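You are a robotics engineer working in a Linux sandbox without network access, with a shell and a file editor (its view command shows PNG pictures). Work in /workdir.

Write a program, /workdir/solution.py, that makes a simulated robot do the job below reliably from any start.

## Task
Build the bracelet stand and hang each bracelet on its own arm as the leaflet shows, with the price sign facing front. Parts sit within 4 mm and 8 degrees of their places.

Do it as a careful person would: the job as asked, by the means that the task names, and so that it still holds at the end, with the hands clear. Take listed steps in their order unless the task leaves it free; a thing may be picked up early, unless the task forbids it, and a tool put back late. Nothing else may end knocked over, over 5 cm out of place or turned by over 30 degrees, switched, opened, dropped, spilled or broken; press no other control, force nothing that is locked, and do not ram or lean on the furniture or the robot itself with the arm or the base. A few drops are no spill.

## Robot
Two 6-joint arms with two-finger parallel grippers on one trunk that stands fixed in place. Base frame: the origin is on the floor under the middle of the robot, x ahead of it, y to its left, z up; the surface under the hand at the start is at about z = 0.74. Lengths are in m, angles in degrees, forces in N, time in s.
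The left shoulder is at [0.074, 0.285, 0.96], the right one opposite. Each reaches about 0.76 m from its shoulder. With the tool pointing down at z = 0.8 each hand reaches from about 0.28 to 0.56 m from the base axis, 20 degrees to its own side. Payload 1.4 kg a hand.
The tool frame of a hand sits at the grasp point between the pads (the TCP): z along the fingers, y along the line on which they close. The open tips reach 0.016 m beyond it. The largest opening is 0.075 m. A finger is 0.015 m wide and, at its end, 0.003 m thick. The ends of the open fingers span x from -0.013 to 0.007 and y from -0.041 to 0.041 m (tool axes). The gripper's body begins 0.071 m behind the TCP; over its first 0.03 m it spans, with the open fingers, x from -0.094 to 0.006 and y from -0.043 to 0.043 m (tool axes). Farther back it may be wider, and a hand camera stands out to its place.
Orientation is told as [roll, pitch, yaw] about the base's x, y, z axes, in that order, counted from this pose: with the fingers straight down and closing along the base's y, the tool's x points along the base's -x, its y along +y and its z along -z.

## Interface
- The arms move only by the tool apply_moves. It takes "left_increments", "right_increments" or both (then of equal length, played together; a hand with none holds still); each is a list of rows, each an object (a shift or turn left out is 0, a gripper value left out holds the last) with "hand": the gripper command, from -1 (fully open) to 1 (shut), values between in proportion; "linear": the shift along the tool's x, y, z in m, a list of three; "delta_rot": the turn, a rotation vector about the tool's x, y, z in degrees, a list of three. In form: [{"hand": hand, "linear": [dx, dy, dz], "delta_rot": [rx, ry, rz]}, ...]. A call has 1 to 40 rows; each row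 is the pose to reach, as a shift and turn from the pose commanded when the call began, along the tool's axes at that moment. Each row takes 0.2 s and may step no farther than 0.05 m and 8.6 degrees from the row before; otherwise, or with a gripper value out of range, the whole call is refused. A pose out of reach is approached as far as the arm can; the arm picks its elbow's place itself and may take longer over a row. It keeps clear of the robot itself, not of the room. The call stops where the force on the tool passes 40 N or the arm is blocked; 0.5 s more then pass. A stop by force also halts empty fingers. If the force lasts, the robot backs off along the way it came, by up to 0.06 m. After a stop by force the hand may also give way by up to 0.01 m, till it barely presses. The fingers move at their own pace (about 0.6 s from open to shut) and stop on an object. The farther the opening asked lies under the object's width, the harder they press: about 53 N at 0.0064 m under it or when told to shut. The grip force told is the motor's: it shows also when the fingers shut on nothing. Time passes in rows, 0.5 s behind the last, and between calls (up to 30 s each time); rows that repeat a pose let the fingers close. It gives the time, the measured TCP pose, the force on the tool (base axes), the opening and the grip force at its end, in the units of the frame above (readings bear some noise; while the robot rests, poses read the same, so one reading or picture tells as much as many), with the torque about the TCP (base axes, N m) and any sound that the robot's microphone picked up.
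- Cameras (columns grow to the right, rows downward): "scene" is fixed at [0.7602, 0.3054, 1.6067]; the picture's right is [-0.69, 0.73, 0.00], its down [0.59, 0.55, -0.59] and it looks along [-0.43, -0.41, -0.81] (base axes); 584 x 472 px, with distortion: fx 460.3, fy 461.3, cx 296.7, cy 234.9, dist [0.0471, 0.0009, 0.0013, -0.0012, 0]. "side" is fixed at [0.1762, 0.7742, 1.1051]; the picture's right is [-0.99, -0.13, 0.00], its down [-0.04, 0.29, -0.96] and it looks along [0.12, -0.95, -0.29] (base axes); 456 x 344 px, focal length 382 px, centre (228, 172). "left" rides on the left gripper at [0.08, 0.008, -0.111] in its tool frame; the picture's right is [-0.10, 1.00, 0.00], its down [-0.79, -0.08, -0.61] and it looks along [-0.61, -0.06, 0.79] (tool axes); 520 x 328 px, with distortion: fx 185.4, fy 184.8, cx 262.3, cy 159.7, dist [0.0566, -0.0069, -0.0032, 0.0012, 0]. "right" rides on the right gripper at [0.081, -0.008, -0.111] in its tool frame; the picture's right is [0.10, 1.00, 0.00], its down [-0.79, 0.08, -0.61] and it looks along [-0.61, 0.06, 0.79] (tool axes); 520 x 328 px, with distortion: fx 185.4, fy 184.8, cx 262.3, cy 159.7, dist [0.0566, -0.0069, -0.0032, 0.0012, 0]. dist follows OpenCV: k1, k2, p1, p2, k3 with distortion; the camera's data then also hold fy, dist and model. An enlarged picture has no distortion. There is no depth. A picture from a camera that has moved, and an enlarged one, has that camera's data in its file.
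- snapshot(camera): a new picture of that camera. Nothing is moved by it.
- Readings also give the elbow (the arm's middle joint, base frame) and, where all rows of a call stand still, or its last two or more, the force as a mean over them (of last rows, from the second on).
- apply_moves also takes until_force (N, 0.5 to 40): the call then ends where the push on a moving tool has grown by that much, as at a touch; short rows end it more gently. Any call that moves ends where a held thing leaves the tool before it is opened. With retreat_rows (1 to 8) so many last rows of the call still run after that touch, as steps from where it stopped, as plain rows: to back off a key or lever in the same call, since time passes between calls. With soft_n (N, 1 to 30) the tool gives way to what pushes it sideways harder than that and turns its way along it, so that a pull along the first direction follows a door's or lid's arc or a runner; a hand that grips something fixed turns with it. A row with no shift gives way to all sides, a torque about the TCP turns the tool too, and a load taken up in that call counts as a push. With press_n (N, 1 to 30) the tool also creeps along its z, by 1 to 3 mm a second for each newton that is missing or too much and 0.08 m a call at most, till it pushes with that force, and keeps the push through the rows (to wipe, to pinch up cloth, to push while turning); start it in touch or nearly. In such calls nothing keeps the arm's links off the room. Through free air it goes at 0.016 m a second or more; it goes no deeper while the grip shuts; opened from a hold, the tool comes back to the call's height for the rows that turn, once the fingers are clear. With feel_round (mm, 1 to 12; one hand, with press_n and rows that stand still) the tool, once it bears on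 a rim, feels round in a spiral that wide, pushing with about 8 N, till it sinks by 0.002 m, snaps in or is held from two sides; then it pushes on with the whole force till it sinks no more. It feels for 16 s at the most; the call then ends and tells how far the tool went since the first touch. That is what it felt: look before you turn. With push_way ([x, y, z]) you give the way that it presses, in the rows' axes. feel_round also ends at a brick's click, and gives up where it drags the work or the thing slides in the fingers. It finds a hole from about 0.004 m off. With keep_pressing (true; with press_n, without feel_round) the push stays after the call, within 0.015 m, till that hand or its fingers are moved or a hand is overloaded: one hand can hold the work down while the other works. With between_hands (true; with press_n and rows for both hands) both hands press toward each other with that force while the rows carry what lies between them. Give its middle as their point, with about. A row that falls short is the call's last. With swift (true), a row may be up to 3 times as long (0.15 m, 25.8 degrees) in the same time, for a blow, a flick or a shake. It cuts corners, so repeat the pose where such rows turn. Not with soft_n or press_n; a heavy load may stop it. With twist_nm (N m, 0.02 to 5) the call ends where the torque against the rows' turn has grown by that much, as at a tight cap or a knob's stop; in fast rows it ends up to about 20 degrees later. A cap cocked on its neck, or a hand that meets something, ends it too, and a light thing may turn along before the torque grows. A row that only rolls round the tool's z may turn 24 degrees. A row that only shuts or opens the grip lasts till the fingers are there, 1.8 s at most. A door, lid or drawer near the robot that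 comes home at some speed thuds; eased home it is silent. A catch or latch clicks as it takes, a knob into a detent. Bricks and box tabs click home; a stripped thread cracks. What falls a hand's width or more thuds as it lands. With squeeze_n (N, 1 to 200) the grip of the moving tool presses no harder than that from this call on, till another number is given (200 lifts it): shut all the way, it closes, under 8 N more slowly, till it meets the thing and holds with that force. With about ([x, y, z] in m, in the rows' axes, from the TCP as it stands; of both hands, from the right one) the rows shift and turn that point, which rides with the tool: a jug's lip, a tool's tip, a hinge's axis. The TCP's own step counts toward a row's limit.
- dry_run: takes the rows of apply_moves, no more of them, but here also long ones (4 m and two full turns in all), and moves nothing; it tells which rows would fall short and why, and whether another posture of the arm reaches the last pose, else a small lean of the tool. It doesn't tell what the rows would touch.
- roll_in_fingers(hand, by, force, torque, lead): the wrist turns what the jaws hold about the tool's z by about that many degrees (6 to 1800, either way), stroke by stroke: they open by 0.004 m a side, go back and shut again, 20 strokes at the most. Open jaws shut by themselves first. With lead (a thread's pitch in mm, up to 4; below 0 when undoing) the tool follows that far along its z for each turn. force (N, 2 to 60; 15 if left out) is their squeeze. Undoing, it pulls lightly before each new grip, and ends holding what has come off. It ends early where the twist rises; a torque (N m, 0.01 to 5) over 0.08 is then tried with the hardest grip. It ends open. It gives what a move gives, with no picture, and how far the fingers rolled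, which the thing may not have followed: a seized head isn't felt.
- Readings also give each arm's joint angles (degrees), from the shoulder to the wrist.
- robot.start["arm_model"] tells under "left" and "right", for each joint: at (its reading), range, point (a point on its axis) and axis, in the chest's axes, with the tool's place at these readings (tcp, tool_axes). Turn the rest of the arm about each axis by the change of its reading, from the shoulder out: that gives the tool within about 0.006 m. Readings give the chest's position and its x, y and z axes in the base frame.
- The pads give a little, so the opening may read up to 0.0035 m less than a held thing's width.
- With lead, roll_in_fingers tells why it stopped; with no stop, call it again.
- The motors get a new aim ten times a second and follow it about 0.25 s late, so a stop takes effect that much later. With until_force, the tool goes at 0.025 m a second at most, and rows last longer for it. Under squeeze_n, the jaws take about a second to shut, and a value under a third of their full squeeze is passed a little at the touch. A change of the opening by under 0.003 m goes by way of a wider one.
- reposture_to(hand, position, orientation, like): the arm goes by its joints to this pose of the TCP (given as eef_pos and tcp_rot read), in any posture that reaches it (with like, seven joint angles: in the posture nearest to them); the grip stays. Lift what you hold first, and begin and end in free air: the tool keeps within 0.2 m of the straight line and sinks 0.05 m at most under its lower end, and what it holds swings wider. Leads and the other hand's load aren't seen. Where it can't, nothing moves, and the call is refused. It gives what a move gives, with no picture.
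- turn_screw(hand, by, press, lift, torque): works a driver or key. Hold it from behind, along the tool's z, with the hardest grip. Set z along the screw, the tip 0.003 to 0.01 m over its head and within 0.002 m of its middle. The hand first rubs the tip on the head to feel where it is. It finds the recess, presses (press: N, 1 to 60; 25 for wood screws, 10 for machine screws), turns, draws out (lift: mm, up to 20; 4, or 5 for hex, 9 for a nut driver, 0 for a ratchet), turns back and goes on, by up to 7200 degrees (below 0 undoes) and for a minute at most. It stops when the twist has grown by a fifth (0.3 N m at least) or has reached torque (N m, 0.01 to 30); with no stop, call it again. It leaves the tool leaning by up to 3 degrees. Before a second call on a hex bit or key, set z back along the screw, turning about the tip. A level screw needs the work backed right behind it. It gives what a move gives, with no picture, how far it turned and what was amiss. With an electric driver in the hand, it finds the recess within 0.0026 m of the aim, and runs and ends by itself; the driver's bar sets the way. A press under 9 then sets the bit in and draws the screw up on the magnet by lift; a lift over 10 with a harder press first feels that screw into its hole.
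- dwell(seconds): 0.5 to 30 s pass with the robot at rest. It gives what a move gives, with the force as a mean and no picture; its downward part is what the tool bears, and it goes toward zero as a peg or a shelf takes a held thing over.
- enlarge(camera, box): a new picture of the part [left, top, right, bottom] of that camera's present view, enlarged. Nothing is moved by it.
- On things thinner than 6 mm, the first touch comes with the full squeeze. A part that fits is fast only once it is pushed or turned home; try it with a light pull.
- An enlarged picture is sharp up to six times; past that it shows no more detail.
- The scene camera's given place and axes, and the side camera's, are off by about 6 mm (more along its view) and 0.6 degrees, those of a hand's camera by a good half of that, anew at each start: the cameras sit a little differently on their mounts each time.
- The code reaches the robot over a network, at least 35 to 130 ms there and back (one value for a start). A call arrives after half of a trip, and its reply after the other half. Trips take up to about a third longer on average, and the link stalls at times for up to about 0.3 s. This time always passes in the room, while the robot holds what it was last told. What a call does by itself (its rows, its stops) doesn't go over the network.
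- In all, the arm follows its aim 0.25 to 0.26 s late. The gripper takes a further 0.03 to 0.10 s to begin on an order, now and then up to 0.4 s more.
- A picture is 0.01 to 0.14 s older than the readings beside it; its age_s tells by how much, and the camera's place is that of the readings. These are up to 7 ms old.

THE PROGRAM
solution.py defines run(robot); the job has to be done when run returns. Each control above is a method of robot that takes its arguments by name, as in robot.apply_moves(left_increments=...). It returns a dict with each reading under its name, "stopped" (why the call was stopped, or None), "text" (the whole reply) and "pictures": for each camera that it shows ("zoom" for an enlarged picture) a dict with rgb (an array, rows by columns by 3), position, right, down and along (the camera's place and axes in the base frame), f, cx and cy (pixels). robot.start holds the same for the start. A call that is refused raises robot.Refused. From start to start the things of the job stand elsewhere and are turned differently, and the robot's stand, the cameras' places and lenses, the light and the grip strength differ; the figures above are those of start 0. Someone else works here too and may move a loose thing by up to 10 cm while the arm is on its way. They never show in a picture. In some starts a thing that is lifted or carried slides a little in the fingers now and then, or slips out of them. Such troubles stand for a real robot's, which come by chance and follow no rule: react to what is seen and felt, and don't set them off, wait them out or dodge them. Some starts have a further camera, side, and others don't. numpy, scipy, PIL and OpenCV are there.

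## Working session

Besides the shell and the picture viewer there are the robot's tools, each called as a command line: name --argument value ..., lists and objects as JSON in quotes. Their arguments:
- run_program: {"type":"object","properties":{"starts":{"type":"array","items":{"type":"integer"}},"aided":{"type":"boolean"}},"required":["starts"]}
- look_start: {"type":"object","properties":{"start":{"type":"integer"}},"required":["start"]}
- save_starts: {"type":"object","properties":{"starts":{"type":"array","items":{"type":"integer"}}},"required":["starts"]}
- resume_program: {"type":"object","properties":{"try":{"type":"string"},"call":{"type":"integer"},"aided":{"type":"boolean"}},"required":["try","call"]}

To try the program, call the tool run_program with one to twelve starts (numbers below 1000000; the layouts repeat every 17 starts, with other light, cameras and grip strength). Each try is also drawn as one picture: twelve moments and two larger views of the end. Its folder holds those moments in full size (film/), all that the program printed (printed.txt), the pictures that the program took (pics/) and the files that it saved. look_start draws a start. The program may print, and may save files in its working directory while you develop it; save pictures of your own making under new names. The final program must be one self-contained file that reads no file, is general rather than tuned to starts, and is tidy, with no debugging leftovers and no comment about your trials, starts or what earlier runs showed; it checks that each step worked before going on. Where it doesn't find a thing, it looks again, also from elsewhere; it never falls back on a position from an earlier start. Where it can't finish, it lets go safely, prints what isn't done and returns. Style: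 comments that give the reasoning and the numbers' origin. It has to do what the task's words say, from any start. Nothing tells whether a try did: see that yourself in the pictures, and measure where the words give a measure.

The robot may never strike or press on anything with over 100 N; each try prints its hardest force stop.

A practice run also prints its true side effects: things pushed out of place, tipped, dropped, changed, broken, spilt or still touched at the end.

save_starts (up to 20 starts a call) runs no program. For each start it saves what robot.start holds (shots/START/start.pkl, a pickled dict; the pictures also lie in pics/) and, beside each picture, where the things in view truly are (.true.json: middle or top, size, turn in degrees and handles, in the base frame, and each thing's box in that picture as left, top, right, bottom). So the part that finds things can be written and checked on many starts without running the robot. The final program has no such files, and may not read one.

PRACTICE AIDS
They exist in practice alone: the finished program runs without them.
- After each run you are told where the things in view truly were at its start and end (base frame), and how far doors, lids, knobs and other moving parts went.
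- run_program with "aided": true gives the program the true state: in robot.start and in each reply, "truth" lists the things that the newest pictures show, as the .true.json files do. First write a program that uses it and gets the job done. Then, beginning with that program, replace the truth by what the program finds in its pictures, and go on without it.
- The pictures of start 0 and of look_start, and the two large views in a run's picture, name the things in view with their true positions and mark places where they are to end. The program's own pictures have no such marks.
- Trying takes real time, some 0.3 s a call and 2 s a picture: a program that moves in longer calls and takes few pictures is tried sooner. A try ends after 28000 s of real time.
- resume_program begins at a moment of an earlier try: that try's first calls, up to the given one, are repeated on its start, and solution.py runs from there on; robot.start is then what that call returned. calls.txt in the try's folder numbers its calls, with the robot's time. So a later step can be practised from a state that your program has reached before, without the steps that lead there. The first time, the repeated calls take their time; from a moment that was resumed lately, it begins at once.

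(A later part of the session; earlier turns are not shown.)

```bash
cd /workdir; cat src/c_world.py
```

```text
# ------------------------------------------------------------------------------------ what is where

class Node:
    """A pose that the filter estimates, relative to a parent node or to the robot's base."""

    def __init__(self, world, local, covariance, parent=None):
        self.world, self.local, self.parent = world, local, parent
        self.index = world.enter(self, covariance)

    @property
    def pose(self):
        return self.local if self.parent is None else self.parent.pose @ self.local

    def jacobian(self):
        """How the state's errors move this node, as a twist in the base frame."""
        J = self.world.zeros() if self.parent is None else self.parent.jacobian()
        J[:, self.index] += adjoint(self.pose)
        return J

    def correct(self, step):
        self.local = self.local @ from_twist(step[self.index])

    def loosen(self, covariance):
        self.world.P[self.index, self.index] += covariance

    def attach(self, parent):
        """Lets the node ride on another parent from now on, keeping all that is known of its pose."""
        pose, J = self.pose, self.jacobian()
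        if parent is not None:
            J -= parent.jacobian()
        self.world.replace(self.index, adjoint(inv(pose)) @ J)
        self.parent, self.local = parent, pose if parent is None else inv(parent.pose) @ pose

    def reframe(self, turn):
        """Counts the pose in a frame so turned, which a symmetric shape allows."""
        J = self.world.zeros()
        J[:, self.index] = adjoint(inv(turn))
        self.world.replace(self.index, J)
        self.local = self.local @ turn

    def put(self, local, covariance, parent=None):
        """Forgets the pose and starts anew from this one."""
        self.world.replace(self.index, self.world.zeros())
        self.parent, self.local = parent, local
        self.loosen(covariance)

    def relative(self, other):
        """Jacobian of this node's pose against another's, in this node's axes."""
        return adjoint(inv(self.pose)) @ (self.jacobian() - other.jacobian())


class Body(Node):
    """A thing of the scene. give is the covariance of the shift that a nudge or a slip might cause."""

    def __init__(self, world, kind, local=at(z=-1)):
        super().__init__(world, local, spread(0, 0))
        self.kind, self.shape, self.give = kind, SHAPES[kind], spread(0, 0)
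        world.bodies.append(self)

    def reframe(self, turn):
        super().reframe(turn)
        self.give = adjoint(inv(turn)) @ self.give @ adjoint(inv(turn)).T

    def put(self, local, covariance, parent=None):
        super().put(local, covariance, parent)
        self.give = covariance


class Fingertip:
    """A finger as a thing to be seen: matching it ties the hand's camera to the pads."""
    shape, kind = SHAPES["fingertip"], "fingertip"

    def __init__(self, arm, sign):
        self.arm, self.sign = arm, sign

    @property
    def pose(self):
        return self.arm.pose @ np.diag([1.0, self.sign, 1, 1]) @ at(y=self.arm.opening / 2)

    def relative(self, other):
        mirror = np.diag([1.0, self.sign, 1, self.sign, 1, self.sign])
        frame = self.arm.pose @ at(y=self.sign * self.arm.opening / 2)
        return mirror @ adjoint(inv(frame)) @ (self.arm.jacobian() - other.jacobian())


class Arm:
    """An arm as the filter sees it: true joint = reading + constant bias + wander - backlash."""
    # Standard deviations and backlash in degrees, from pictures of a fixed thing in many postures.
    BIAS = np.array([0.7, 1.3, 1.0, 2.0, 1.5, 2.5])
    WANDER = np.array([0.2, 0.25, 0.25, 0.35, 0.3, 0.25])
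    BACKLASH = np.array([0.15, 0.04, 0.06, 0.17, 0.16, 0.18])

    def __init__(self, world, name, reading):
        self.world, self.name, self.side = world, name, SIDES[name]
        self.bias, self.wander, self.heading = np.zeros(6), np.zeros(6), np.zeros(6)
        self.index = world.enter(self, np.diag(np.radians(np.r_[self.BIAS, self.WANDER]) ** 2))
        self.wander_index = slice(self.index.start + 6, self.index.stop)
        self.q = inverse(self.side, self.read_pose(reading))
        self.seen_q, self.seen_heading = self.q, np.full(6, 3.0)
        self.read(reading)
        self.held = None

    def read_pose(self, reading):
        roll, pitch, yaw = reading[self.name + "_tcp_rot"]
        return at(*reading[self.name + "_eef_pos"]) @ rz(yaw) @ ry(pitch) @ rx(roll) @ DOWN

    def read(self, reading):
        q = inverse(self.side, self.read_pose(reading))
        if not np.isnan(q).any():
            self.follow(q)
        self.opening = reading[self.name + "_grip_width"]
        self.grip_force = reading[self.name + "_grip_force"]
        self.wrench = np.r_[reading[self.name + "_wrist_force"], reading[self.name + "_moment"]]
        self.pose = forward(self.side, self.angles)

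    def follow(self, q):
        self.heading = np.clip(self.heading + (q - self.q) / 0.17, -1, 1)
        self.q = q

    @property
    def error(self):
        return self.bias + self.wander - self.BACKLASH * self.heading

    def age(self):
        """Forgets as much of the wander as the arm's travel since the last picture warrants."""
        keep = np.exp(-0.5 * (norm(self.q - self.seen_q) / 30) ** 2)
        fresh = self.WANDER ** 2 * (1 - keep ** 2) + (0.3 * self.BACKLASH * (self.heading - self.seen_heading)) ** 2
        P, i = self.world.P, self.wander_index
        P[i] *= keep
        P[:, i] *= keep
        P[i, i] += np.diag(fresh + 0.004 ** 2) * np.radians(1) ** 2
        self.wander = self.wander * keep
        self.seen_q, self.seen_heading = self.q, self.heading
        self.pose = forward(self.side, self.angles)

    def loosen(self, share):
        self.world.P[self.wander_index, self.wander_index] += np.diag(np.radians(self.WANDER) ** 2) * share

    def jacobian(self):
        J = self.world.zeros()
        J[:, self.index] = np.tile(jacobian(self.side, self.angles), 2)
        return J

    def correct(self, step):
        step = np.degrees(step[self.index])
        self.bias, self.wander = self.bias + step[:6], self.wander + step[6:]
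        self.pose = forward(self.side, self.angles)

    @property
    def angles(self):
        return self.q + self.error

    def balls(self):
        return arm_balls(self.side, self.angles, self.opening)


def camera_pose(picture):
    T = at(*picture["position"])
    u, _, v = np.linalg.svd(np.array([picture["right"], picture["down"], picture["along"]]).T)
    T[:3, :3] = u @ v
    return T


class World:
    """The Kalman filter over all nodes."""
    SIZE = 480

    def __init__(self, robot):
        self.robot, start = robot, robot.start
        self.P, self.owners = np.zeros((self.SIZE, self.SIZE)), [None] * self.SIZE
        self.bodies, self.views = [], []
        self.arms = [Hand(self, name, start) for name in SIDES]
        self.cameras, self.lenses = {}, start["pictures"]
        # The mounts' errors are those that the robot's description gives, largest along the view.
        for name, picture in start["pictures"].items():
            arm = next((a for a in self.arms if a.name == name), None)
            self.cameras[name] = (
                Node(self, camera_pose(picture), spread([0.006, 0.006, 0.012], 0.6)) if arm is None else
                Node(self, inv(arm.read_pose(start)) @ camera_pose(picture), spread([0.003, 0.003, 0.005], 0.4), arm))

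    def call(self, control, **arguments):
        reply = getattr(self.robot, control)(**arguments)
        for arm in self.arms:
            if arm.name + "_eef_pos" in reply:
                arm.read(reply)
        return reply

    def zeros(self):
        return np.zeros((6, self.SIZE))

    def enter(self, owner, covariance):
        n = len(covariance)
        first = next(i for i in range(0, self.SIZE, 6) if not any(self.owners[i:i + n]))
        index = slice(first, first + n)
        self.owners[index] = [owner] * n
        self.P[index, index] = covariance
        return index

    def remove(self, node):
        for body in self.bodies:
            if body.parent is node:
                body.attach(node.parent)
        for group in (self.bodies, self.views):
            if node in group:
                group.remove(node)
        self.replace(node.index, self.zeros())
        self.owners[node.index] = [None] * 6

    def replace(self, index, J):
        """Makes the errors at index equal to J times the present errors."""
        rows = J @ self.P
        self.P[index], self.P[:, index] = rows, rows.T
        self.P[index, index] = rows @ J.T

    def update(self, A, S, solution, H):
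        """Takes in a fit of the quantities A @ state, which had the prior S and gained the information H."""
        PA = self.P @ A.T
        step = PA @ np.linalg.solve(S, solution)
        self.P -= PA @ np.linalg.solve(np.eye(len(S)) + H @ S, H) @ PA.T
        self.P = (self.P + self.P.T) / 2
        for owner in dict.fromkeys(self.owners):
            if owner is not None:
                owner.correct(step)

    def constrain(self, node, other, local, covariance):
        """Takes in that a node has about this pose in the frame of another."""
        A = node.relative(other)
        S, H = A @ self.P @ A.T + 1e-14 * np.eye(6), np.linalg.inv(covariance)
        miss = to_twist(inv(node.pose) @ other.pose @ local)
        self.update(A, S, S @ np.linalg.solve(S + covariance, miss), H)

    def snapshot(self):
        return self.P.copy(), [(owner, dict(vars(owner))) for owner in dict.fromkeys(self.owners) if owner]

    def restore(self, snapshot):
        self.P = snapshot[0].copy()
        for owner, state in snapshot[1]:
            vars(owner).update(state)

    def doubt(self, node, other):
        """Covariance of a node's pose against another's."""
        A = node.relative(other)
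        return A @ self.P @ A.T


# ------------------------------------------------------------------------------------------ pictures

class View(Node):
    """An undistorted picture. Taken off its camera, it stays in the filter and serves for things found later."""

    def __init__(self, world, name, picture):
        for arm in world.arms:
            arm.age()
        camera = world.cameras[name]
        super().__init__(world, EYE, spread(0.0001, 0.015), camera)
        self.name, self.matched = name, {}
        self.rgb, self.f = np.ascontiguousarray(picture["rgb"]), picture["f"]
        self.centre = np.array([picture["cx"], picture["cy"]])
        self.size = np.array(self.rgb.shape[1::-1])
        # The arms as they stood, in the camera's frame; another arm's place is known less well.
        to_camera, self.blinds, balls = inv(self.pose), [], []
        for arm in world.arms:
            own = camera.parent is arm
            self.blinds += [(SHAPES["finger"], to_camera @ Fingertip(arm, sign).pose, 0.0012 if own else 0.003)
                            for sign in (1, -1)] + [(SHAPES["palm"], to_camera @ arm.pose, 0.003)]
            if not own:
                balls.append(np.c_[apply(to_camera, arm.balls()), RADII][:PALM.start + 7])
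        self.blinds.append((SHAPES["trunk"], to_camera, 0.006))
        self.balls = np.vstack(balls)
        world.views.append(self)

    def pixels(self, points):
        return points[..., :2] / np.maximum(points[..., 2:], 1e-3) * self.f + self.centre

    def shows(self, points, things, robot=True):
        """Whether points in the camera's frame are in the picture, with no (shape, pose, grow) before them."""
        u = self.pixels(points)
        index = np.flatnonzero((points[:, 2] > 0.02) & (u > 3).all(1) & (u < self.size - 4).all(1))
        if robot:
            index = index[~behind_balls(points[index], np.zeros(3), self.balls[:, :3], self.balls[:, 3])]
        for shape, T, grow in things + self.blinds * robot:
            back = inv(T)
            index = index[~shape.hides(apply(back, points[index]), back[:3, 3], grow)]
        shown = np.zeros(len(points), bool)
        shown[index] = True
        return shown

    def trace(self, shape, T, things, robot=True):
        """Points 4 pixels apart on a shape's visible edges: in its frame, in the picture, and their normals."""
        edges = shape.outline(inv(T)[:3, 3])
        seen = apply(T, edges)
        depths = np.maximum(seen[:, :2, 2], 0.03).prod(1)
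        lengths = norm(np.cross(seen[:, 0], seen[:, 1]), axis=1) / depths * self.f / 4
        ends = np.cumsum(lengths)
        marks = np.arange(0.5, ends[-1])
        i = np.searchsorted(ends, marks)
        points = edges[i, 1] + ((ends[i] - marks) / lengths[i])[:, None] * (edges[i, 0] - edges[i, 1])
        shown = self.shows(apply(T, points), things + [(shape, T, -2e-4)], robot)
        points, i = points[shown], i[shown]
        u = self.pixels(apply(T, points))
        along = self.pixels(apply(T, points + 1e-3 * (edges[i, 1] - edges[i, 0]))) - u
        normals = along[:, ::-1] * [-1, 1] / (norm(along, axis=1)[:, None] + 1e-12)
        outward = (normals * (u - self.pixels(seen[i, 2]))).sum(1, keepdims=True) > 0
        return points, u, np.where(outward, normals, -normals)

    def edges_near(self, u, normals, reach, dark):
        """Offsets and weights of the five strongest edges along each normal; if dark, only out of black."""
        steps = np.arange(-reach - 2, reach + 2.1, 0.5)
        across = u[:, None] + steps[:, None] * normals[:, None]
        along = (normals[:, ::-1] * [-1, 1])[:, None]
        profile = sum(cv2.remap(self.rgb, (across + k * along).astype(np.float32), None, cv2.INTER_LINEAR,
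                                borderMode=cv2.BORDER_REPLICATE).astype(np.float32) for k in (-1.3, 0, 1.3))
        profile = np.log(profile / 3 + 20)
        slope = 2 * gaussian_filter1d(profile, 1.4, axis=1, order=1, mode="nearest")
        g = norm(slope, axis=2)
        if dark:
            g *= (slope.sum(2) > 0) & (np.roll(profile[..., 0], 6, 1) < np.log(125))
        peaks = np.where((g[:, 1:-1] > g[:, :-2]) & (g[:, 1:-1] >= g[:, 2:]), g[:, 1:-1], 0)
        rows, i = np.arange(len(g))[:, None], np.argsort(-peaks, 1)[:, :5]
        a, b, c = g[rows, i], g[rows, i + 1], g[rows, i + 2]
        strength = peaks[rows, i] ** 2
        # Wood grain and noise stay under some 5 % a pixel.
        return steps[i + 1] + 0.25 * np.clip((a - c) / (a - 2 * b + c - 1e-9), -2, 2), strength / (strength + 0.06 ** 2)

    @cached_property
    def clear(self):
        """Mask of the pixels that the robot leaves free, and the table's points under every third pixel."""
        u = np.stack(np.meshgrid(*[np.arange(1, n, 3) for n in self.size]), -1)
        rays = np.c_[(u.reshape(-1, 2) - self.centre) / self.f, np.ones(u.size // 2)]
        points = rays * np.clip((TABLE - self.pose[2, 3]) / np.minimum(rays @ self.pose[2, :3], -1e-3), 0, 2)[:, None]
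        return self.shows(points, []).reshape(u.shape[:2]), apply(self.pose, points).reshape(*u.shape[:2], 3)

    @cached_property
    def paints(self):
        """For each paint, how likely each pixel shows it (0 to 255)."""
        free, ground = self.clear
        levels = np.log(cv2.GaussianBlur(self.rgb, (0, 0), 0.6).astype(np.float32) + 8)
        # Most of the work area is bare table, whose colour tells the exposure and the cast.
        work = free & (abs(ground[..., 0] - 0.5) < 0.19) & (abs(ground[..., 1] + 0.05) < 0.6)
        sample = levels[1::3, 1::3][work if work.sum() > 50 else free]
        redness = sample[:, 0] - sample[:, 1]
        yellow = (redness < 0.33) & (sample[:, 1] - sample[:, 2] > 0.17) & (sample[:, 1] > np.median(sample[:, 1]) - 0.1)
        levels -= np.median(sample[yellow] if yellow.sum() > 20 else sample, 0)
        light, red, blue = levels.mean(2), levels[..., 0] - levels[..., 1], levels[..., 2] - levels[..., 1]
        odds = {}
        for paint, l, r, b, r_slope, b_slope, *sigmas in PAINTS:
            sl, sr, sb = (1.25 * x + 0.006 for x in sigmas)
            d = light - l
            far = (d / sl) ** 2 + ((red - r - r_slope * d) / sr) ** 2 + ((blue - b - b_slope * d) / sb) ** 2
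            odds[paint] = odds.get(paint, 0) + (1 + far / 5) ** -4 / (sl * sr * sb)
        total = sum(odds.values()) + 0.3
        return {paint: (255 * p / total).astype(np.uint8) for paint, p in odds.items()}

    def covers(self, body):
        """Mask of the pixels that a body covers, a little widened."""
        mask = np.zeros(self.rgb.shape[:2], np.uint8)
        for piece in (p for solid in body.shape.solids for p in solid.pieces):
            corners = apply(inv(self.pose) @ body.pose, piece)
            if corners[:, 2].min() > 0.02:
                cv2.fillConvexPoly(mask, cv2.convexHull(self.pixels(corners).round().astype(np.int32)), 1)
        return cv2.dilate(mask, np.ones((5, 5), np.uint8)) > 0


# Colours against the table's, as logarithms, measured under many lights: brightness, red over green,
# blue over green, how the last two change with brightness, and the three standard deviations.
PAINTS = [("table", 0.00, 0.00, 0.00, -0.12, 0.20, 0.11, 0.02, 0.04),
          ("wood", -0.84, 0.30, -0.22, -0.18, 0.34, 0.32, 0.04, 0.07),
          ("wood", -0.38, 0.23, -0.05, -0.18, 0.35, 0.17, 0.03, 0.05),
          ("linen", 0.12, -0.08, 0.20, -0.14, 0.19, 0.18, 0.02, 0.03),
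          ("tray", -0.44, 0.11, -0.03, -0.17, 0.29, 0.28, 0.03, 0.07),
          ("dark", -0.72, 0.09, 0.14, -0.17, 0.40, 0.25, 0.03, 0.06),
          ("pink", -0.30, 0.32, 0.38, -0.16, 0.21, 0.28, 0.06, 0.11),
          ("orange", -0.65, 0.33, -0.59, -0.16, 0.52, 0.32, 0.05, 0.21),
          ("green", -0.73, -0.59, -0.26, -0.03, 0.34, 0.27, 0.20, 0.07),
          ("blue", -0.73, -0.30, 0.94, -0.16, -0.04, 0.30, 0.12, 0.16),
          ("red", -0.87, 0.78, 0.09, -0.39, 0.31, 0.34, 0.19, 0.12),
          ("black", -1.25, 0.01, 0.17, -0.14, 0.14, 0.40, 0.07, 0.15)]


class Match:
    """Fits the poses of some bodies to the edges in one view, within what the filter allows.

    Each body has seven unknowns: its twist against the camera, and by how many pixels its outline is
    too wide. The last keeps blur and rounded corners from being read as a change of distance.
    support is the share of each outline that lies on an edge, length its number of points. weakest is
    that share among the points that tell of one motion, for the worst motion: a post that has slid along
    itself still has most of its outline on edges, but not its ends.
    """

    def __init__(self, view, bodies, tries=1, enough=0.85):
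        world = view.world
        self.view, self.bodies = view, bodies
        to_camera = inv(view.pose)
        self.poses = [to_camera @ b.pose for b in bodies]
        self.others = [(b.shape, to_camera @ b.pose, 0.0015) for b in world.bodies if b not in bodies]
        self.A = np.vstack([np.vstack([b.relative(view), np.zeros(world.SIZE)]) for b in bodies])
        # No shape is true to better than some 0.1 mm (a finger's slopes to some degrees), and no picture
        # to better than a part of a pixel.
        noise = []
        for body, T in zip(bodies, self.poses):
            pixel = norm(T[:3, 3]) / view.f
            shift = 1e-4 + 0.3 * pixel
            tilt = 0.04 if isinstance(body, Fingertip) else shift / body.shape.radius
            noise += [shift] * 3 + [tilt] * 3 + [0.3 + 1.2e-4 / pixel]
        self.S = self.A @ world.P @ self.A.T + np.diag(noise) ** 2
        self.prior = np.linalg.inv(self.S)
        best = None
        # A fit from afar may catch on the wrong edges, so a poor one is tried again from other guesses.
        for attempt in range(tries):
            self.x = np.linalg.cholesky(self.S) @ RANDOM.normal(size=len(self.S)) * (attempt > 0)
            self.support, self.weakest, self.length = np.zeros((3, len(bodies)))
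            self.blur = 0
            for narrow in (0.5 if attempt else 1, 0.25, 0):
                self.sweep(narrow)
            merit = self.score - 0.003 * self.x @ self.prior @ self.x
            if best is None or merit > best[0]:
                best = merit, self.x, self.H, self.support, self.weakest, self.length
            if best[0] > enough or self.blur < 1.5:
                break
        _, self.x, self.H, self.support, self.weakest, self.length = best

    @property
    def quality(self):
        return 0.6 * self.support + 0.4 * self.weakest

    @property
    def score(self):
        return self.quality @ self.length / (self.length.sum() + 4)

    def moved(self, k):
        return self.poses[k] @ from_twist(self.x[7 * k:7 * k + 6])

    def slopes(self, T, points, normals):
        """Pixels of the points, and how a twist and a widening move them along their normals."""
        c = apply(T, points)
        g = (np.c_[normals, -(normals * c[:, :2]).sum(1) / c[:, 2]] * self.view.f / c[:, 2:]) @ T[:3, :3]
        return self.view.pixels(c), np.c_[g, np.cross(points, g), np.ones(len(g))]

    def sweep(self, narrow):
        """Finds the edges near the present outlines and settles on them, from coarse to fine."""
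        view, found = self.view, {}
        things = [(b.shape, self.moved(k), -2e-4) for k, b in enumerate(self.bodies)]
        for k, body in enumerate(self.bodies):
            T, block, tip = things[k][1], slice(7 * k, 7 * k + 7), isinstance(body, Fingertip)
            points, u, normals = view.trace(body.shape, T, self.others + things[:k] + things[k + 1:], not tip)
            keep = points[:, 2] > -0.012 if tip else np.ones(len(points), bool)
            self.length[k], self.support[k], self.weakest[k] = keep.sum(), 0, 0
            if keep.sum() >= 8:
                points, u, normals = points[keep], u[keep], normals[keep]
                J = self.slopes(T, points, normals)[1]
                sigma = np.clip(narrow * np.sqrt(((J @ self.S[block, block]) * J).sum(1).mean()), 1.0, 14)
                found[k] = (points, u, normals, sigma, *view.edges_near(u, normals, int(2.5 * sigma) + 1, tip))
                self.blur = max(self.blur, sigma)
        for share in np.linspace(1, 0, 6):
            self.H, pull = 0 * self.S, np.zeros(len(self.S))
            for k, (points, u, normals, sigma, offsets, weights) in found.items():
                block, width = slice(7 * k, 7 * k + 7), max(0.7, 1.3 * sigma * 0.35 ** (1 - share))
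                now, J = self.slopes(self.moved(k), points, normals)
                misses = offsets - (((now - u) * normals).sum(1) + self.x[7 * k + 6])[:, None]
                w = weights * np.exp(-0.5 * (misses / width) ** 2)
                total = w.sum(1)
                trust = total / (total + 0.3)
                if not share:
                    self.rate(k, J[:, :6], trust > 0.35)
                # Neighbouring points err alike, so each counts as less sharp than it is.
                Jw = J.T * trust / (1.5 * width) ** 2
                self.H[block, block], pull[block] = Jw @ J, Jw @ ((w * misses).sum(1) / (total + 1e-9))
            self.x = self.x + np.linalg.solve(self.H + self.prior, pull - self.prior @ self.x)

    def rate(self, k, J, on):
        # Two points' worth of trust is given to every motion, so that one which barely shows doesn't count.
        scale = self.view.f / norm(apply(self.poses[k], [self.bodies[k].shape.middle]))
        floor = 2 * np.diag(np.repeat([scale, scale * self.bodies[k].shape.radius], 3) ** 2)
        self.support[k] = on.mean()
        self.weakest[k] = eigh(J[on].T @ J[on] + floor, J.T @ J + floor, eigvals_only=True)[0]

    def commit(self):
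        self.view.world.update(self.A, self.S, self.x, self.H)
        self.view.matched = {**self.view.matched, **dict(zip(self.bodies, zip(self.support, self.weakest, self.length)))}
```

```bash
cd /workdir; cat src/d_finding.py src/e_moving.py
```

```text
# ------------------------------------------------------------------------------------- finding things

GRID = 0.004
WORK_AREA = (0.12, 0.96, -0.76, 0.64)
FIXTURES = ("leaflet", "carton")


class Evidence:
    """How well some views agree that a place holds a paint that no known thing accounts for."""

    def __init__(self, views, area, without=None):
        self.xs, self.ys = np.arange(*area[:2], GRID), np.arange(*area[2:], GRID)
        self.views, self.layers, self.images = views, {}, {}
        self.slim = without is not None and without.shape.draw is not None
        self.covers = [[(b, v.covers(b)) for b in v.world.bodies if b is not without] for v in views]

    def image(self, k, paint):
        """Two channels: the paint's likelihood times the pixel's weight, and that weight."""
        if (k, paint) not in self.images:
            view = self.views[k]
            p = view.paints[paint]
            weight = cv2.resize(view.clear[0].astype(np.uint8) * 255, None, fx=3, fy=3, interpolation=cv2.INTER_NEAREST)
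            weight = np.pad(weight, (0, 2))[:p.shape[0], :p.shape[1]]
            for body, mask in self.covers[k]:
                alike = any(s.paint == paint for s in body.shape.solids)
                weight[mask] = 0 if alike else np.minimum(weight[mask], p[mask])
            self.images[k, paint] = np.dstack([cv2.multiply(p, weight, scale=1 / 255), weight])
        return self.images[k, paint]

    def layer(self, paint, z):
        z = round(z / 0.005) * 0.005
        if (paint, z) not in self.layers:
            total = np.zeros((len(self.ys), len(self.xs), 2), np.float32)
            cells = np.array([[GRID, 0, self.xs[0]], [0, GRID, self.ys[0]], [0, 0, z], [0, 0, 1]])
            for k, view in enumerate(self.views):
                to_camera = inv(view.pose)[:3] @ cells
                lens = np.array([[view.f, 0, view.centre[0]], [0, view.f, view.centre[1]], [0, 0, 1]])
                seen = cv2.warpPerspective(self.image(k, paint), lens @ to_camera, total.shape[1::-1],
                                           flags=cv2.INTER_LINEAR | cv2.WARP_INVERSE_MAP)
                depth = to_camera[2, 0] * np.arange(len(self.xs)) + to_camera[2, 1] * np.arange(len(self.ys))[:, None]
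                total += seen * (depth + to_camera[2, 2] > 0.03)[..., None]
            layer = total[..., 0] / (total[..., 1] + 180)
            # No part is 5 cm thick, so a broad patch of its colour is wall or floor.
            self.layers[paint, z] = cv2.morphologyEx(layer, cv2.MORPH_TOPHAT, np.ones((13, 13))) if self.slim else layer
        return self.layers[paint, z]

    def score(self, shape, pose):
        places = apply(pose, [p for _, p in shape.spots])
        i = np.clip(np.searchsorted(self.xs, places[:, 0] - GRID / 2), 0, len(self.xs) - 1)
        j = np.clip(np.searchsorted(self.ys, places[:, 1] - GRID / 2), 0, len(self.ys) - 1)
        return np.mean([self.layer(paint, z)[row, column]
                        for (paint, _), z, row, column in zip(shape.spots, places[:, 2], j, i)])

    def candidates(self, shape, rest, count, swing=180):
        """The best (score, pose) for a shape in a resting pose, over all places and headings."""
        spots = apply(rest, [p for _, p in shape.spots])
        pad = int(abs(spots[:, :2]).max() * 1.5 / GRID) + 1
        layers = [np.pad(self.layer(paint, z), pad) for (paint, _), z in zip(shape.spots, spots[:, 2])]
        rows, columns = len(self.ys), len(self.xs)
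        best, heading = np.zeros((rows, columns)), np.zeros((rows, columns))
        for yaw in np.arange(-swing, swing, np.clip(2 * GRID / shape.radius * 57, 4, 12) // 2 * 2):
            steps = pad + np.round(apply(rz(yaw), spots)[:, :2] / GRID).astype(int)
            score = sum(layer[j:j + rows, i:i + columns] for layer, (i, j) in zip(layers, steps)) / len(layers)
            heading[score > best] = yaw
            best = np.maximum(best, score)
        peaks = np.argwhere((best == maximum_filter(best, max(7, int(shape.radius / GRID / 3)))) & (best > 0.15))
        found = [(best[j, i], at(self.xs[i], self.ys[j]) @ rz(heading[j, i]) @ rest) for j, i in peaks]
        return sorted(found, key=lambda c: -c[0])[:count]


def resting(pose, shift, degrees, rock=0.2):
    """Covariance, in its own axes, of a thing that lies on a level surface."""
    A = adjoint(inv(at(*pose[:3, 3])) @ pose)
    return A.T @ spread([shift, shift, 0.0003], [rock, rock, degrees]) @ A


def in_sight(view, body):
    """Roughly how many pixels of the body's outline a view could show."""
    spots = apply(inv(view.pose) @ body.pose, [p for _, p in body.shape.spots])
    return view.shows(spots, []).mean() * body.shape.radius * view.f / norm(spots.mean(0))


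def confirm(body, views, most=5, tries=4):
    """Fits a body in the views that show it best; gives the share of its outlines that lie on edges."""
    ranked = sorted(((in_sight(v, body), v) for v in views if body not in v.matched), key=lambda r: -r[0])
    found = total = 0
    for size, view in ranked[:most]:
        if size > 3:
            match = Match(view, [body], tries)
            found, total = found + match.support[0] * match.length[0], total + match.length[0]
            if match.support[0] > 0.6:
                match.commit()
    return found / (total + 8)


def best_guess(body, views, guesses, most=4, tries=4):
    """Puts the body at the best of some (colour score, pose, covariance, parent); gives its edge support."""
    world = body.world
    before, best = world.snapshot(), (0, 0, None)
    for colour, *guess in guesses:
        if colour + 1 > best[0]:
            body.put(*guess)
            for view in views:
                view.matched = {b: m for b, m in view.matched.items() if b is not body}
            support = confirm(body, views, most, tries)
            if colour + support > best[0]:
                best = colour + support, support, world.snapshot()
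            world.restore(before)
    if best[2] is not None:
        world.restore(best[2])
    return best[1]


def guesses_for(body, evidence, rests, count=3):
    """Likely places of a body, best first: (colour score, pose, covariance, parent)."""
    kind, shape, guesses = body.kind, body.shape, []
    rack = next((b for b in body.world.bodies if b.kind == "rack"), None)
    for seat in RACK_SEATS.get(kind, ()) if rack else ():
        if all(norm(b.pose[:3, 3] - (rack.pose @ seat)[:3, 3]) > 0.01 for b in body.world.bodies if b is not body):
            # The sign has play in its slot, and the cone may face any way.
            guesses.append((evidence.score(shape, rack.pose @ seat) + 0.15, seat,
                            spread(0.0005, [2.0 if kind == "sign" else 0.4, 0.4, 0.7]), rack))
    if kind in FIXTURES:
        # These face the robot. Their colours are those of the wall and the table, so only edges tell.
        return [(score / 3, pose, spread([0.015, 0.03, 0.0003], [0.2, 0.2, 4]), None)
                for score, pose in evidence.candidates(shape, rests[0], 10, 16)]
    for rest in rests:
        for score, pose in evidence.candidates(shape, rest, count):
            # Colours alone tell neither an end from the other nor the turn of so slim a thing as a post.
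            upright = kind in POSTS and abs(pose[2, 2]) > 0.9
            for yaw in (0, 30, 60) if upright else (0, 180) if kind in ("base", "rack") else (0,):
                turned = at(*apply(pose, [shape.middle])[0]) @ rz(yaw) @ at(*-apply(pose, [shape.middle])[0]) @ pose
                covariance = resting(turned, 0.003 + shape.radius / 16, 12 if upright else 4)
                if kind in BRACELETS:
                    covariance += spread(0.0007, [2, 6, 0])
                guesses.append((score, turned, covariance, None))
    return sorted(guesses, key=lambda g: -g[0])


# --------------------------------------------------------------------------------------------- moving

class Trouble(Exception):
    """A step did not work. The job looks at how things stand and tries again."""


class Balls:
    """Part of an arm as an obstacle for the other."""

    def __init__(self, centres, radii):
        self.centres, self.radii, self.middle = centres, radii, centres.mean(0)
        self.radius = (norm(centres - self.middle, axis=1) + radii).max()

    def distance(self, points):
        return (cdist(points, self.centres) - self.radii).min(1)

    def hides(self, points, eye, grow):
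        return behind_balls(points, eye, self.centres, self.radii + grow)


class Friction:
    """The band of leads (aim minus reading, degrees) in which an arm's joints stand still.

    Its middle and half width follow the gravity moment on each joint; the factors were fitted to some
    hundred small moves. A Kalman filter learns this arm's departures from them and the load's weight.
    """
    MASSES = {1: (0.9, [0, 0, 0.2]), 2: (0.8, [0.18, 0, 0.05]), 6: (1.0, [-0.044, 0, -0.11])}
    SAG = np.array([0, 0.33, 0.41, 0.2, 0, 0])
    HALF, PER_MOMENT = np.array([0.57, 0.26, 0.55, 0.8, 0.76, 0.8]), np.array([0, 1.72, 1.12, 3, 3, 0])
    # N m for each degree of lead.
    STIFFNESS = np.array([1.4, 1.4, 1.4, 0.17, 0.17, 0.17])

    def __init__(self, arm):
        self.arm, self.trim, self.P = arm, np.zeros(13), np.diag([0.08] * 6 + [0.12] * 6 + [0.0]) ** 2

    def load(self, weight):
        self.trim[12], self.P[12], self.P[:, 12] = weight, 0, 0
        self.P[12, 12] = (0.3 * weight) ** 2

    def lead(self, q, way):
        """The lead under which the joints move this way (0 for rest), and how it depends on the trim."""
        frames, J, held = links(self.arm.side, q), jacobian(self.arm.side, q), self.arm.held

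        def moments(T, point):
            return J.T @ np.r_[UP, np.cross(apply(T, [point])[0], UP)]

        gravity = sum(mass * moments(frames[k], point) * (np.arange(6) <= k) for k, (mass, point) in self.MASSES.items())
        load = moments(frames[6] @ held.local, held.shape.middle) if held else np.zeros(6)
        H = np.c_[np.eye(6), np.diag(way), load / self.STIFFNESS]
        return self.SAG * gravity + way * (self.HALF + self.PER_MOMENT * abs(gravity)) + H @ self.trim, H

    def learn(self, q, way, lead, travel):
        """Takes in the leads that a free move ended with."""
        self.P[:12, :12] += np.eye(12) * (0.015 ** 2 + min(0.002 * norm(travel), 0.06) ** 2)
        expected, H = self.lead(q, way)
        # Each command is carried out with some 0.5 mm and 0.13 degrees of noise.
        spill = np.linalg.pinv(adjoint(inv(forward(self.arm.side, q))) @ jacobian(self.arm.side, q), 0.005) * 57.3
        used = way != 0
        H, miss = H[used], (lead - expected)[used]
        S = H @ self.P @ H.T + (spill @ spread(0.0005, 0.13) @ spill.T + 0.07 ** 2 * np.eye(6))[used][:, used]
        if used.any() and miss @ np.linalg.solve(S, miss) < 30:
            gain = np.linalg.solve(S, H @ self.P).T
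            self.trim, self.P = self.trim + gain @ miss, self.P - gain @ H @ self.P


class Hand(Arm):
    """An arm under command. All poses and joint angles given to it are true ones, not readings."""
    # How far the hand moves for each degree of a joint, roughly.
    LEVER = np.radians([0.5, 0.5, 0.45, 0.27, 0.2, 0.12])

    def __init__(self, world, name, reading):
        super().__init__(world, name, reading)
        self.command, self.friction = self.read_pose(reading), Friction(self)

    @property
    def other(self):
        return next(arm for arm in self.world.arms if arm is not self)

    def play(self, poses, grip=None, **options):
        """Commands these poses, a row each, with more rows where a step is over the robot's limits."""
        steps = [self.command]
        for pose in poses:
            last, twist = steps[-1], to_twist(inv(steps[-1]) @ pose)
            n = int(max(norm(twist[:3]) / 0.048, np.degrees(norm(twist[3:])) / 8.3)) + 1
            steps += [last @ from_twist(twist * i / n) for i in range(1, n + 1)]
        for first in range(1, len(steps), 40):
            twists = [to_twist(inv(self.command) @ pose) for pose in steps[first:first + 40]]
            rows = [{"linear": t[:3].tolist(), "delta_rot": np.degrees(t[3:]).tolist()} for t in twists]
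            if grip is not None:
                rows[0]["hand"] = float(np.clip(1 - 2 * grip / FULL_OPEN, -1, 1))
            reply = self.world.call("apply_moves", **{self.name + "_increments": rows}, **options)
            self.command = self.command @ from_twist(twists[-1])
            fault = reply["stopped"] or next((key for key in reply if "out of reach" in key), None)
            if fault:
                self.resume()
                raise Trouble(f"{self.name} arm: {fault}")

    def resume(self):
        """After a stop the command is known no more; it is near where the arm has come to rest."""
        self.command = forward(self.side, self.q + self.friction.lead(self.q, np.zeros(6))[0])

    def grip(self, opening):
        self.play([self.command] * 2, opening)

    def drive(self, path, push=None, grip=None):
        """Takes the joints through path, a row each, with their friction and backlash made up for.

        A move into touch has push: for each row the wrench (base axes, about the origin) to be exerted.
        """
        path = np.vstack([self.angles, path])
        # Each row aims ahead the way that its joint will go next. A joint with nowhere to go is let be.
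        ways = np.zeros(path.shape)
        for k in range(len(path)):
            ahead = np.vstack([path[k + 1:] - path[k], np.zeros(6)])
            moves = abs(ahead) > 0.04
            ways[k] = np.where(moves.any(0), np.sign(ahead[moves.argmax(0), range(6)]), ways[k - 1] * (k > 0))
        readings = path - self.bias - self.wander + self.BACKLASH * np.where(ways, ways, self.heading)
        aims = readings + [self.friction.lead(q, way)[0] for q, way in zip(readings, ways)]
        if push is not None:
            aims[1:] += [jacobian(self.side, q).T @ w / Friction.STIFFNESS for q, w in zip(path[1:], push)]
        start, heading = self.q, self.heading
        # The joints get time to take up the slack and to arrive; then the lead is taken off, lest they creep.
        rest = readings[-1] + self.friction.lead(readings[-1], np.zeros(6))[0]
        easing = np.linspace(aims[-1], rest, 2 if push is None else 2 + int(norm(push[-1][:3]) / 4))
        self.play(forward(self.side, np.vstack([aims[0], aims, aims[-1], easing])), grip)
        end, self.q, self.heading = self.q, start, heading
        for share, q in zip(np.linspace(0, 1, len(readings))[1:], readings[1:]):
            self.follow(q + share * (end - readings[-1]))
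        self.pose = forward(self.side, self.angles)
        if push is None:
            self.friction.learn(end, ways[-1] * (ways[-1] * (readings[-1] - start) > 0.25), aims[-1] - end, end - start)

    def reach(self, poses):
        q = inverse(self.side, poses)
        if (headroom(q) < -2).any():
            raise Trouble(f"{self.name} arm: pose out of reach")
        return q

    def slide(self, *poses, step=0.004, force=None, point=None):
        """Moves straight from pose to pose; if a force is given, a point of the load exerts it by the end."""
        path = self.reach(np.vstack([line(a, b, step) for a, b in zip((self.pose,) + poses, poses)]))
        if force is None:
            return self.drive(path)
        # A force builds up by 2 N a row.
        shares = np.linspace(0, 1, 2 + int(norm(force) / 2))[1:]
        self.drive(np.vstack([path] + [path[-1]] * len(shares)),
                   np.outer(np.r_[np.zeros(len(path)), shares], np.r_[force, np.cross(point, force)]))

    def obstacles(self, *without):
        """Everything that this arm must not touch. The other arm's links are given 15 mm more."""
        centres = self.other.balls()
        groups = (slice(0, 5), slice(5, PALM.start), PALM, FINGERS)
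        return ([(SHAPES["trunk"], EYE)]
                + [(b.shape, b.pose) for b in self.world.bodies if b not in without and b is not self.held]
                + [(Balls(centres[g], RADII[g] + more), EYE) for g, more in zip(groups, (0.015, 0.015, 0.006, 0))])

    def room(self, q, obstacles, opening=None, loaded=True):
        """The least gap that the arm and its load keep in each of these postures."""
        points, radii = arm_balls(self.side, q, self.opening if opening is None else opening), RADII
        room = clearance(points, radii, obstacles)
        if loaded and self.held:
            balls = self.held.shape.balls
            load = apply(forward(self.side, q) @ self.held.local, balls[:, :3])
            own = norm(load[:, :, None] - points[:, None, :PALM.start - 4], axis=3) - radii[:PALM.start - 4]
            room = np.minimum(np.minimum(room, clearance(load, balls[:, 3], obstacles)), own.min((1, 2)) - 0.015)
        return room

    def between(self, a, b, step=0.008):
        return np.linspace(a, b, int(norm((b - a) * self.LEVER) / step) + 2)

    def route(self, goal, obstacles, opening, margin):
        """Corners of a way to the goal that keeps a margin, or near its ends what these allow; else None."""
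        ends = np.array([self.angles, goal])
        hands, spare = forward(self.side, ends), self.room(ends, obstacles, opening) - 0.001

        def free(a, b):
            q = self.between(a, b)
            distance, angle = gap(forward(self.side, q)[:, None], hands)
            need = np.minimum(spare + 12 * margin * (distance + angle / 600), margin).min(1)
            return all((self.room(q[k], obstacles, opening) >= need[k]).all() for k in (slice(0, None, 5), slice(None)))

        def onward(branch):
            pose = forward(self.side, branch[-1])
            size = choice([0.03, 0.08, 0.16])
            shift = size * (RANDOM.normal(0, 0.45, 3) + [0, 0, uniform()] - uniform() * pose[:3, 2])
            q = inverse(self.side, at(*shift) @ pose)
            return q + uniform() ** 2 * 3 * size * (ends.mean(0) - q + RANDOM.normal(0, 25, 6))

        if free(*ends):
            return list(ends)
        # Two trees grow from the ends, mostly upward and backward, till a straight way joins them.
        trees = [[[ends[0]]], [[ends[1]]]]
        for i in range(500):
            mine, theirs = trees[i % 2], trees[1 - i % 2]
            branch = mine[RANDOM.integers(len(mine))]
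            q = onward(branch)
            if headroom(q) > 0 and free(branch[-1], q):
                mine.append(branch + [q])
                nearest = min(theirs, key=lambda b: norm((b[-1] - q) * self.LEVER) * uniform(1, 2))
                if free(q, nearest[-1]):
                    corners = (mine[-1] + nearest[::-1])[::1 - 2 * (i % 2)]
                    way = [0]
                    while way[-1] < len(corners) - 1:
                        way.append(next(k for k in range(len(corners) - 1, way[-1], -1)
                                        if k == way[-1] + 1 or free(corners[way[-1]], corners[k])))
                    return [corners[k] for k in way]
        return None

    def travel(self, pose, grip=None, without=(), short=0.0):
        """Goes to a pose, or to so far short of it, round all obstacles: the nearer they are, the more slowly."""
        goal, obstacles = self.reach(pose), self.obstacles(*without)
        opening = self.opening if grip is None else grip
        corners = self.route(goal, obstacles, opening, 0.022) or self.route(goal, obstacles, opening, 0.008)
        if corners is None:
            raise Trouble(f"{self.name} arm: no free way")
        q = np.vstack([self.between(a, b, 0.003)[1:] for a, b in zip(corners, corners[1:])])
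        q = q[:1 + np.flatnonzero(np.r_[True, gap(forward(self.side, q[1:]), pose)[0] >= short])[-1]]
        steps = norm(np.diff(np.vstack([corners[0], q]), axis=0) * self.LEVER, axis=1)
        gone = np.cumsum(steps)
        pace = np.clip(1.5 * self.room(q, obstacles, opening) - 0.005, 0.005, 0.025 if self.held else 0.04)
        pace = np.minimum(pace, 0.004 + 0.5 * np.minimum(gone, gone[-1] - gone))
        pace = (pace + 0.4 * abs(gone[:, None] - gone)).min(1)
        rows = np.cumsum(steps / pace)
        marks = np.linspace(0, rows[-1], int(rows[-1]) + 2)[1:]
        self.drive(np.array([np.interp(marks, rows, column) for column in q.T]).T, grip=grip)

    def park(self):
        pose = tool(0.2, 0.5 * self.side, 1.05, 50 * self.side, 15)
        if gap(self.pose, pose)[0] > 0.04:
            self.travel(pose)
```

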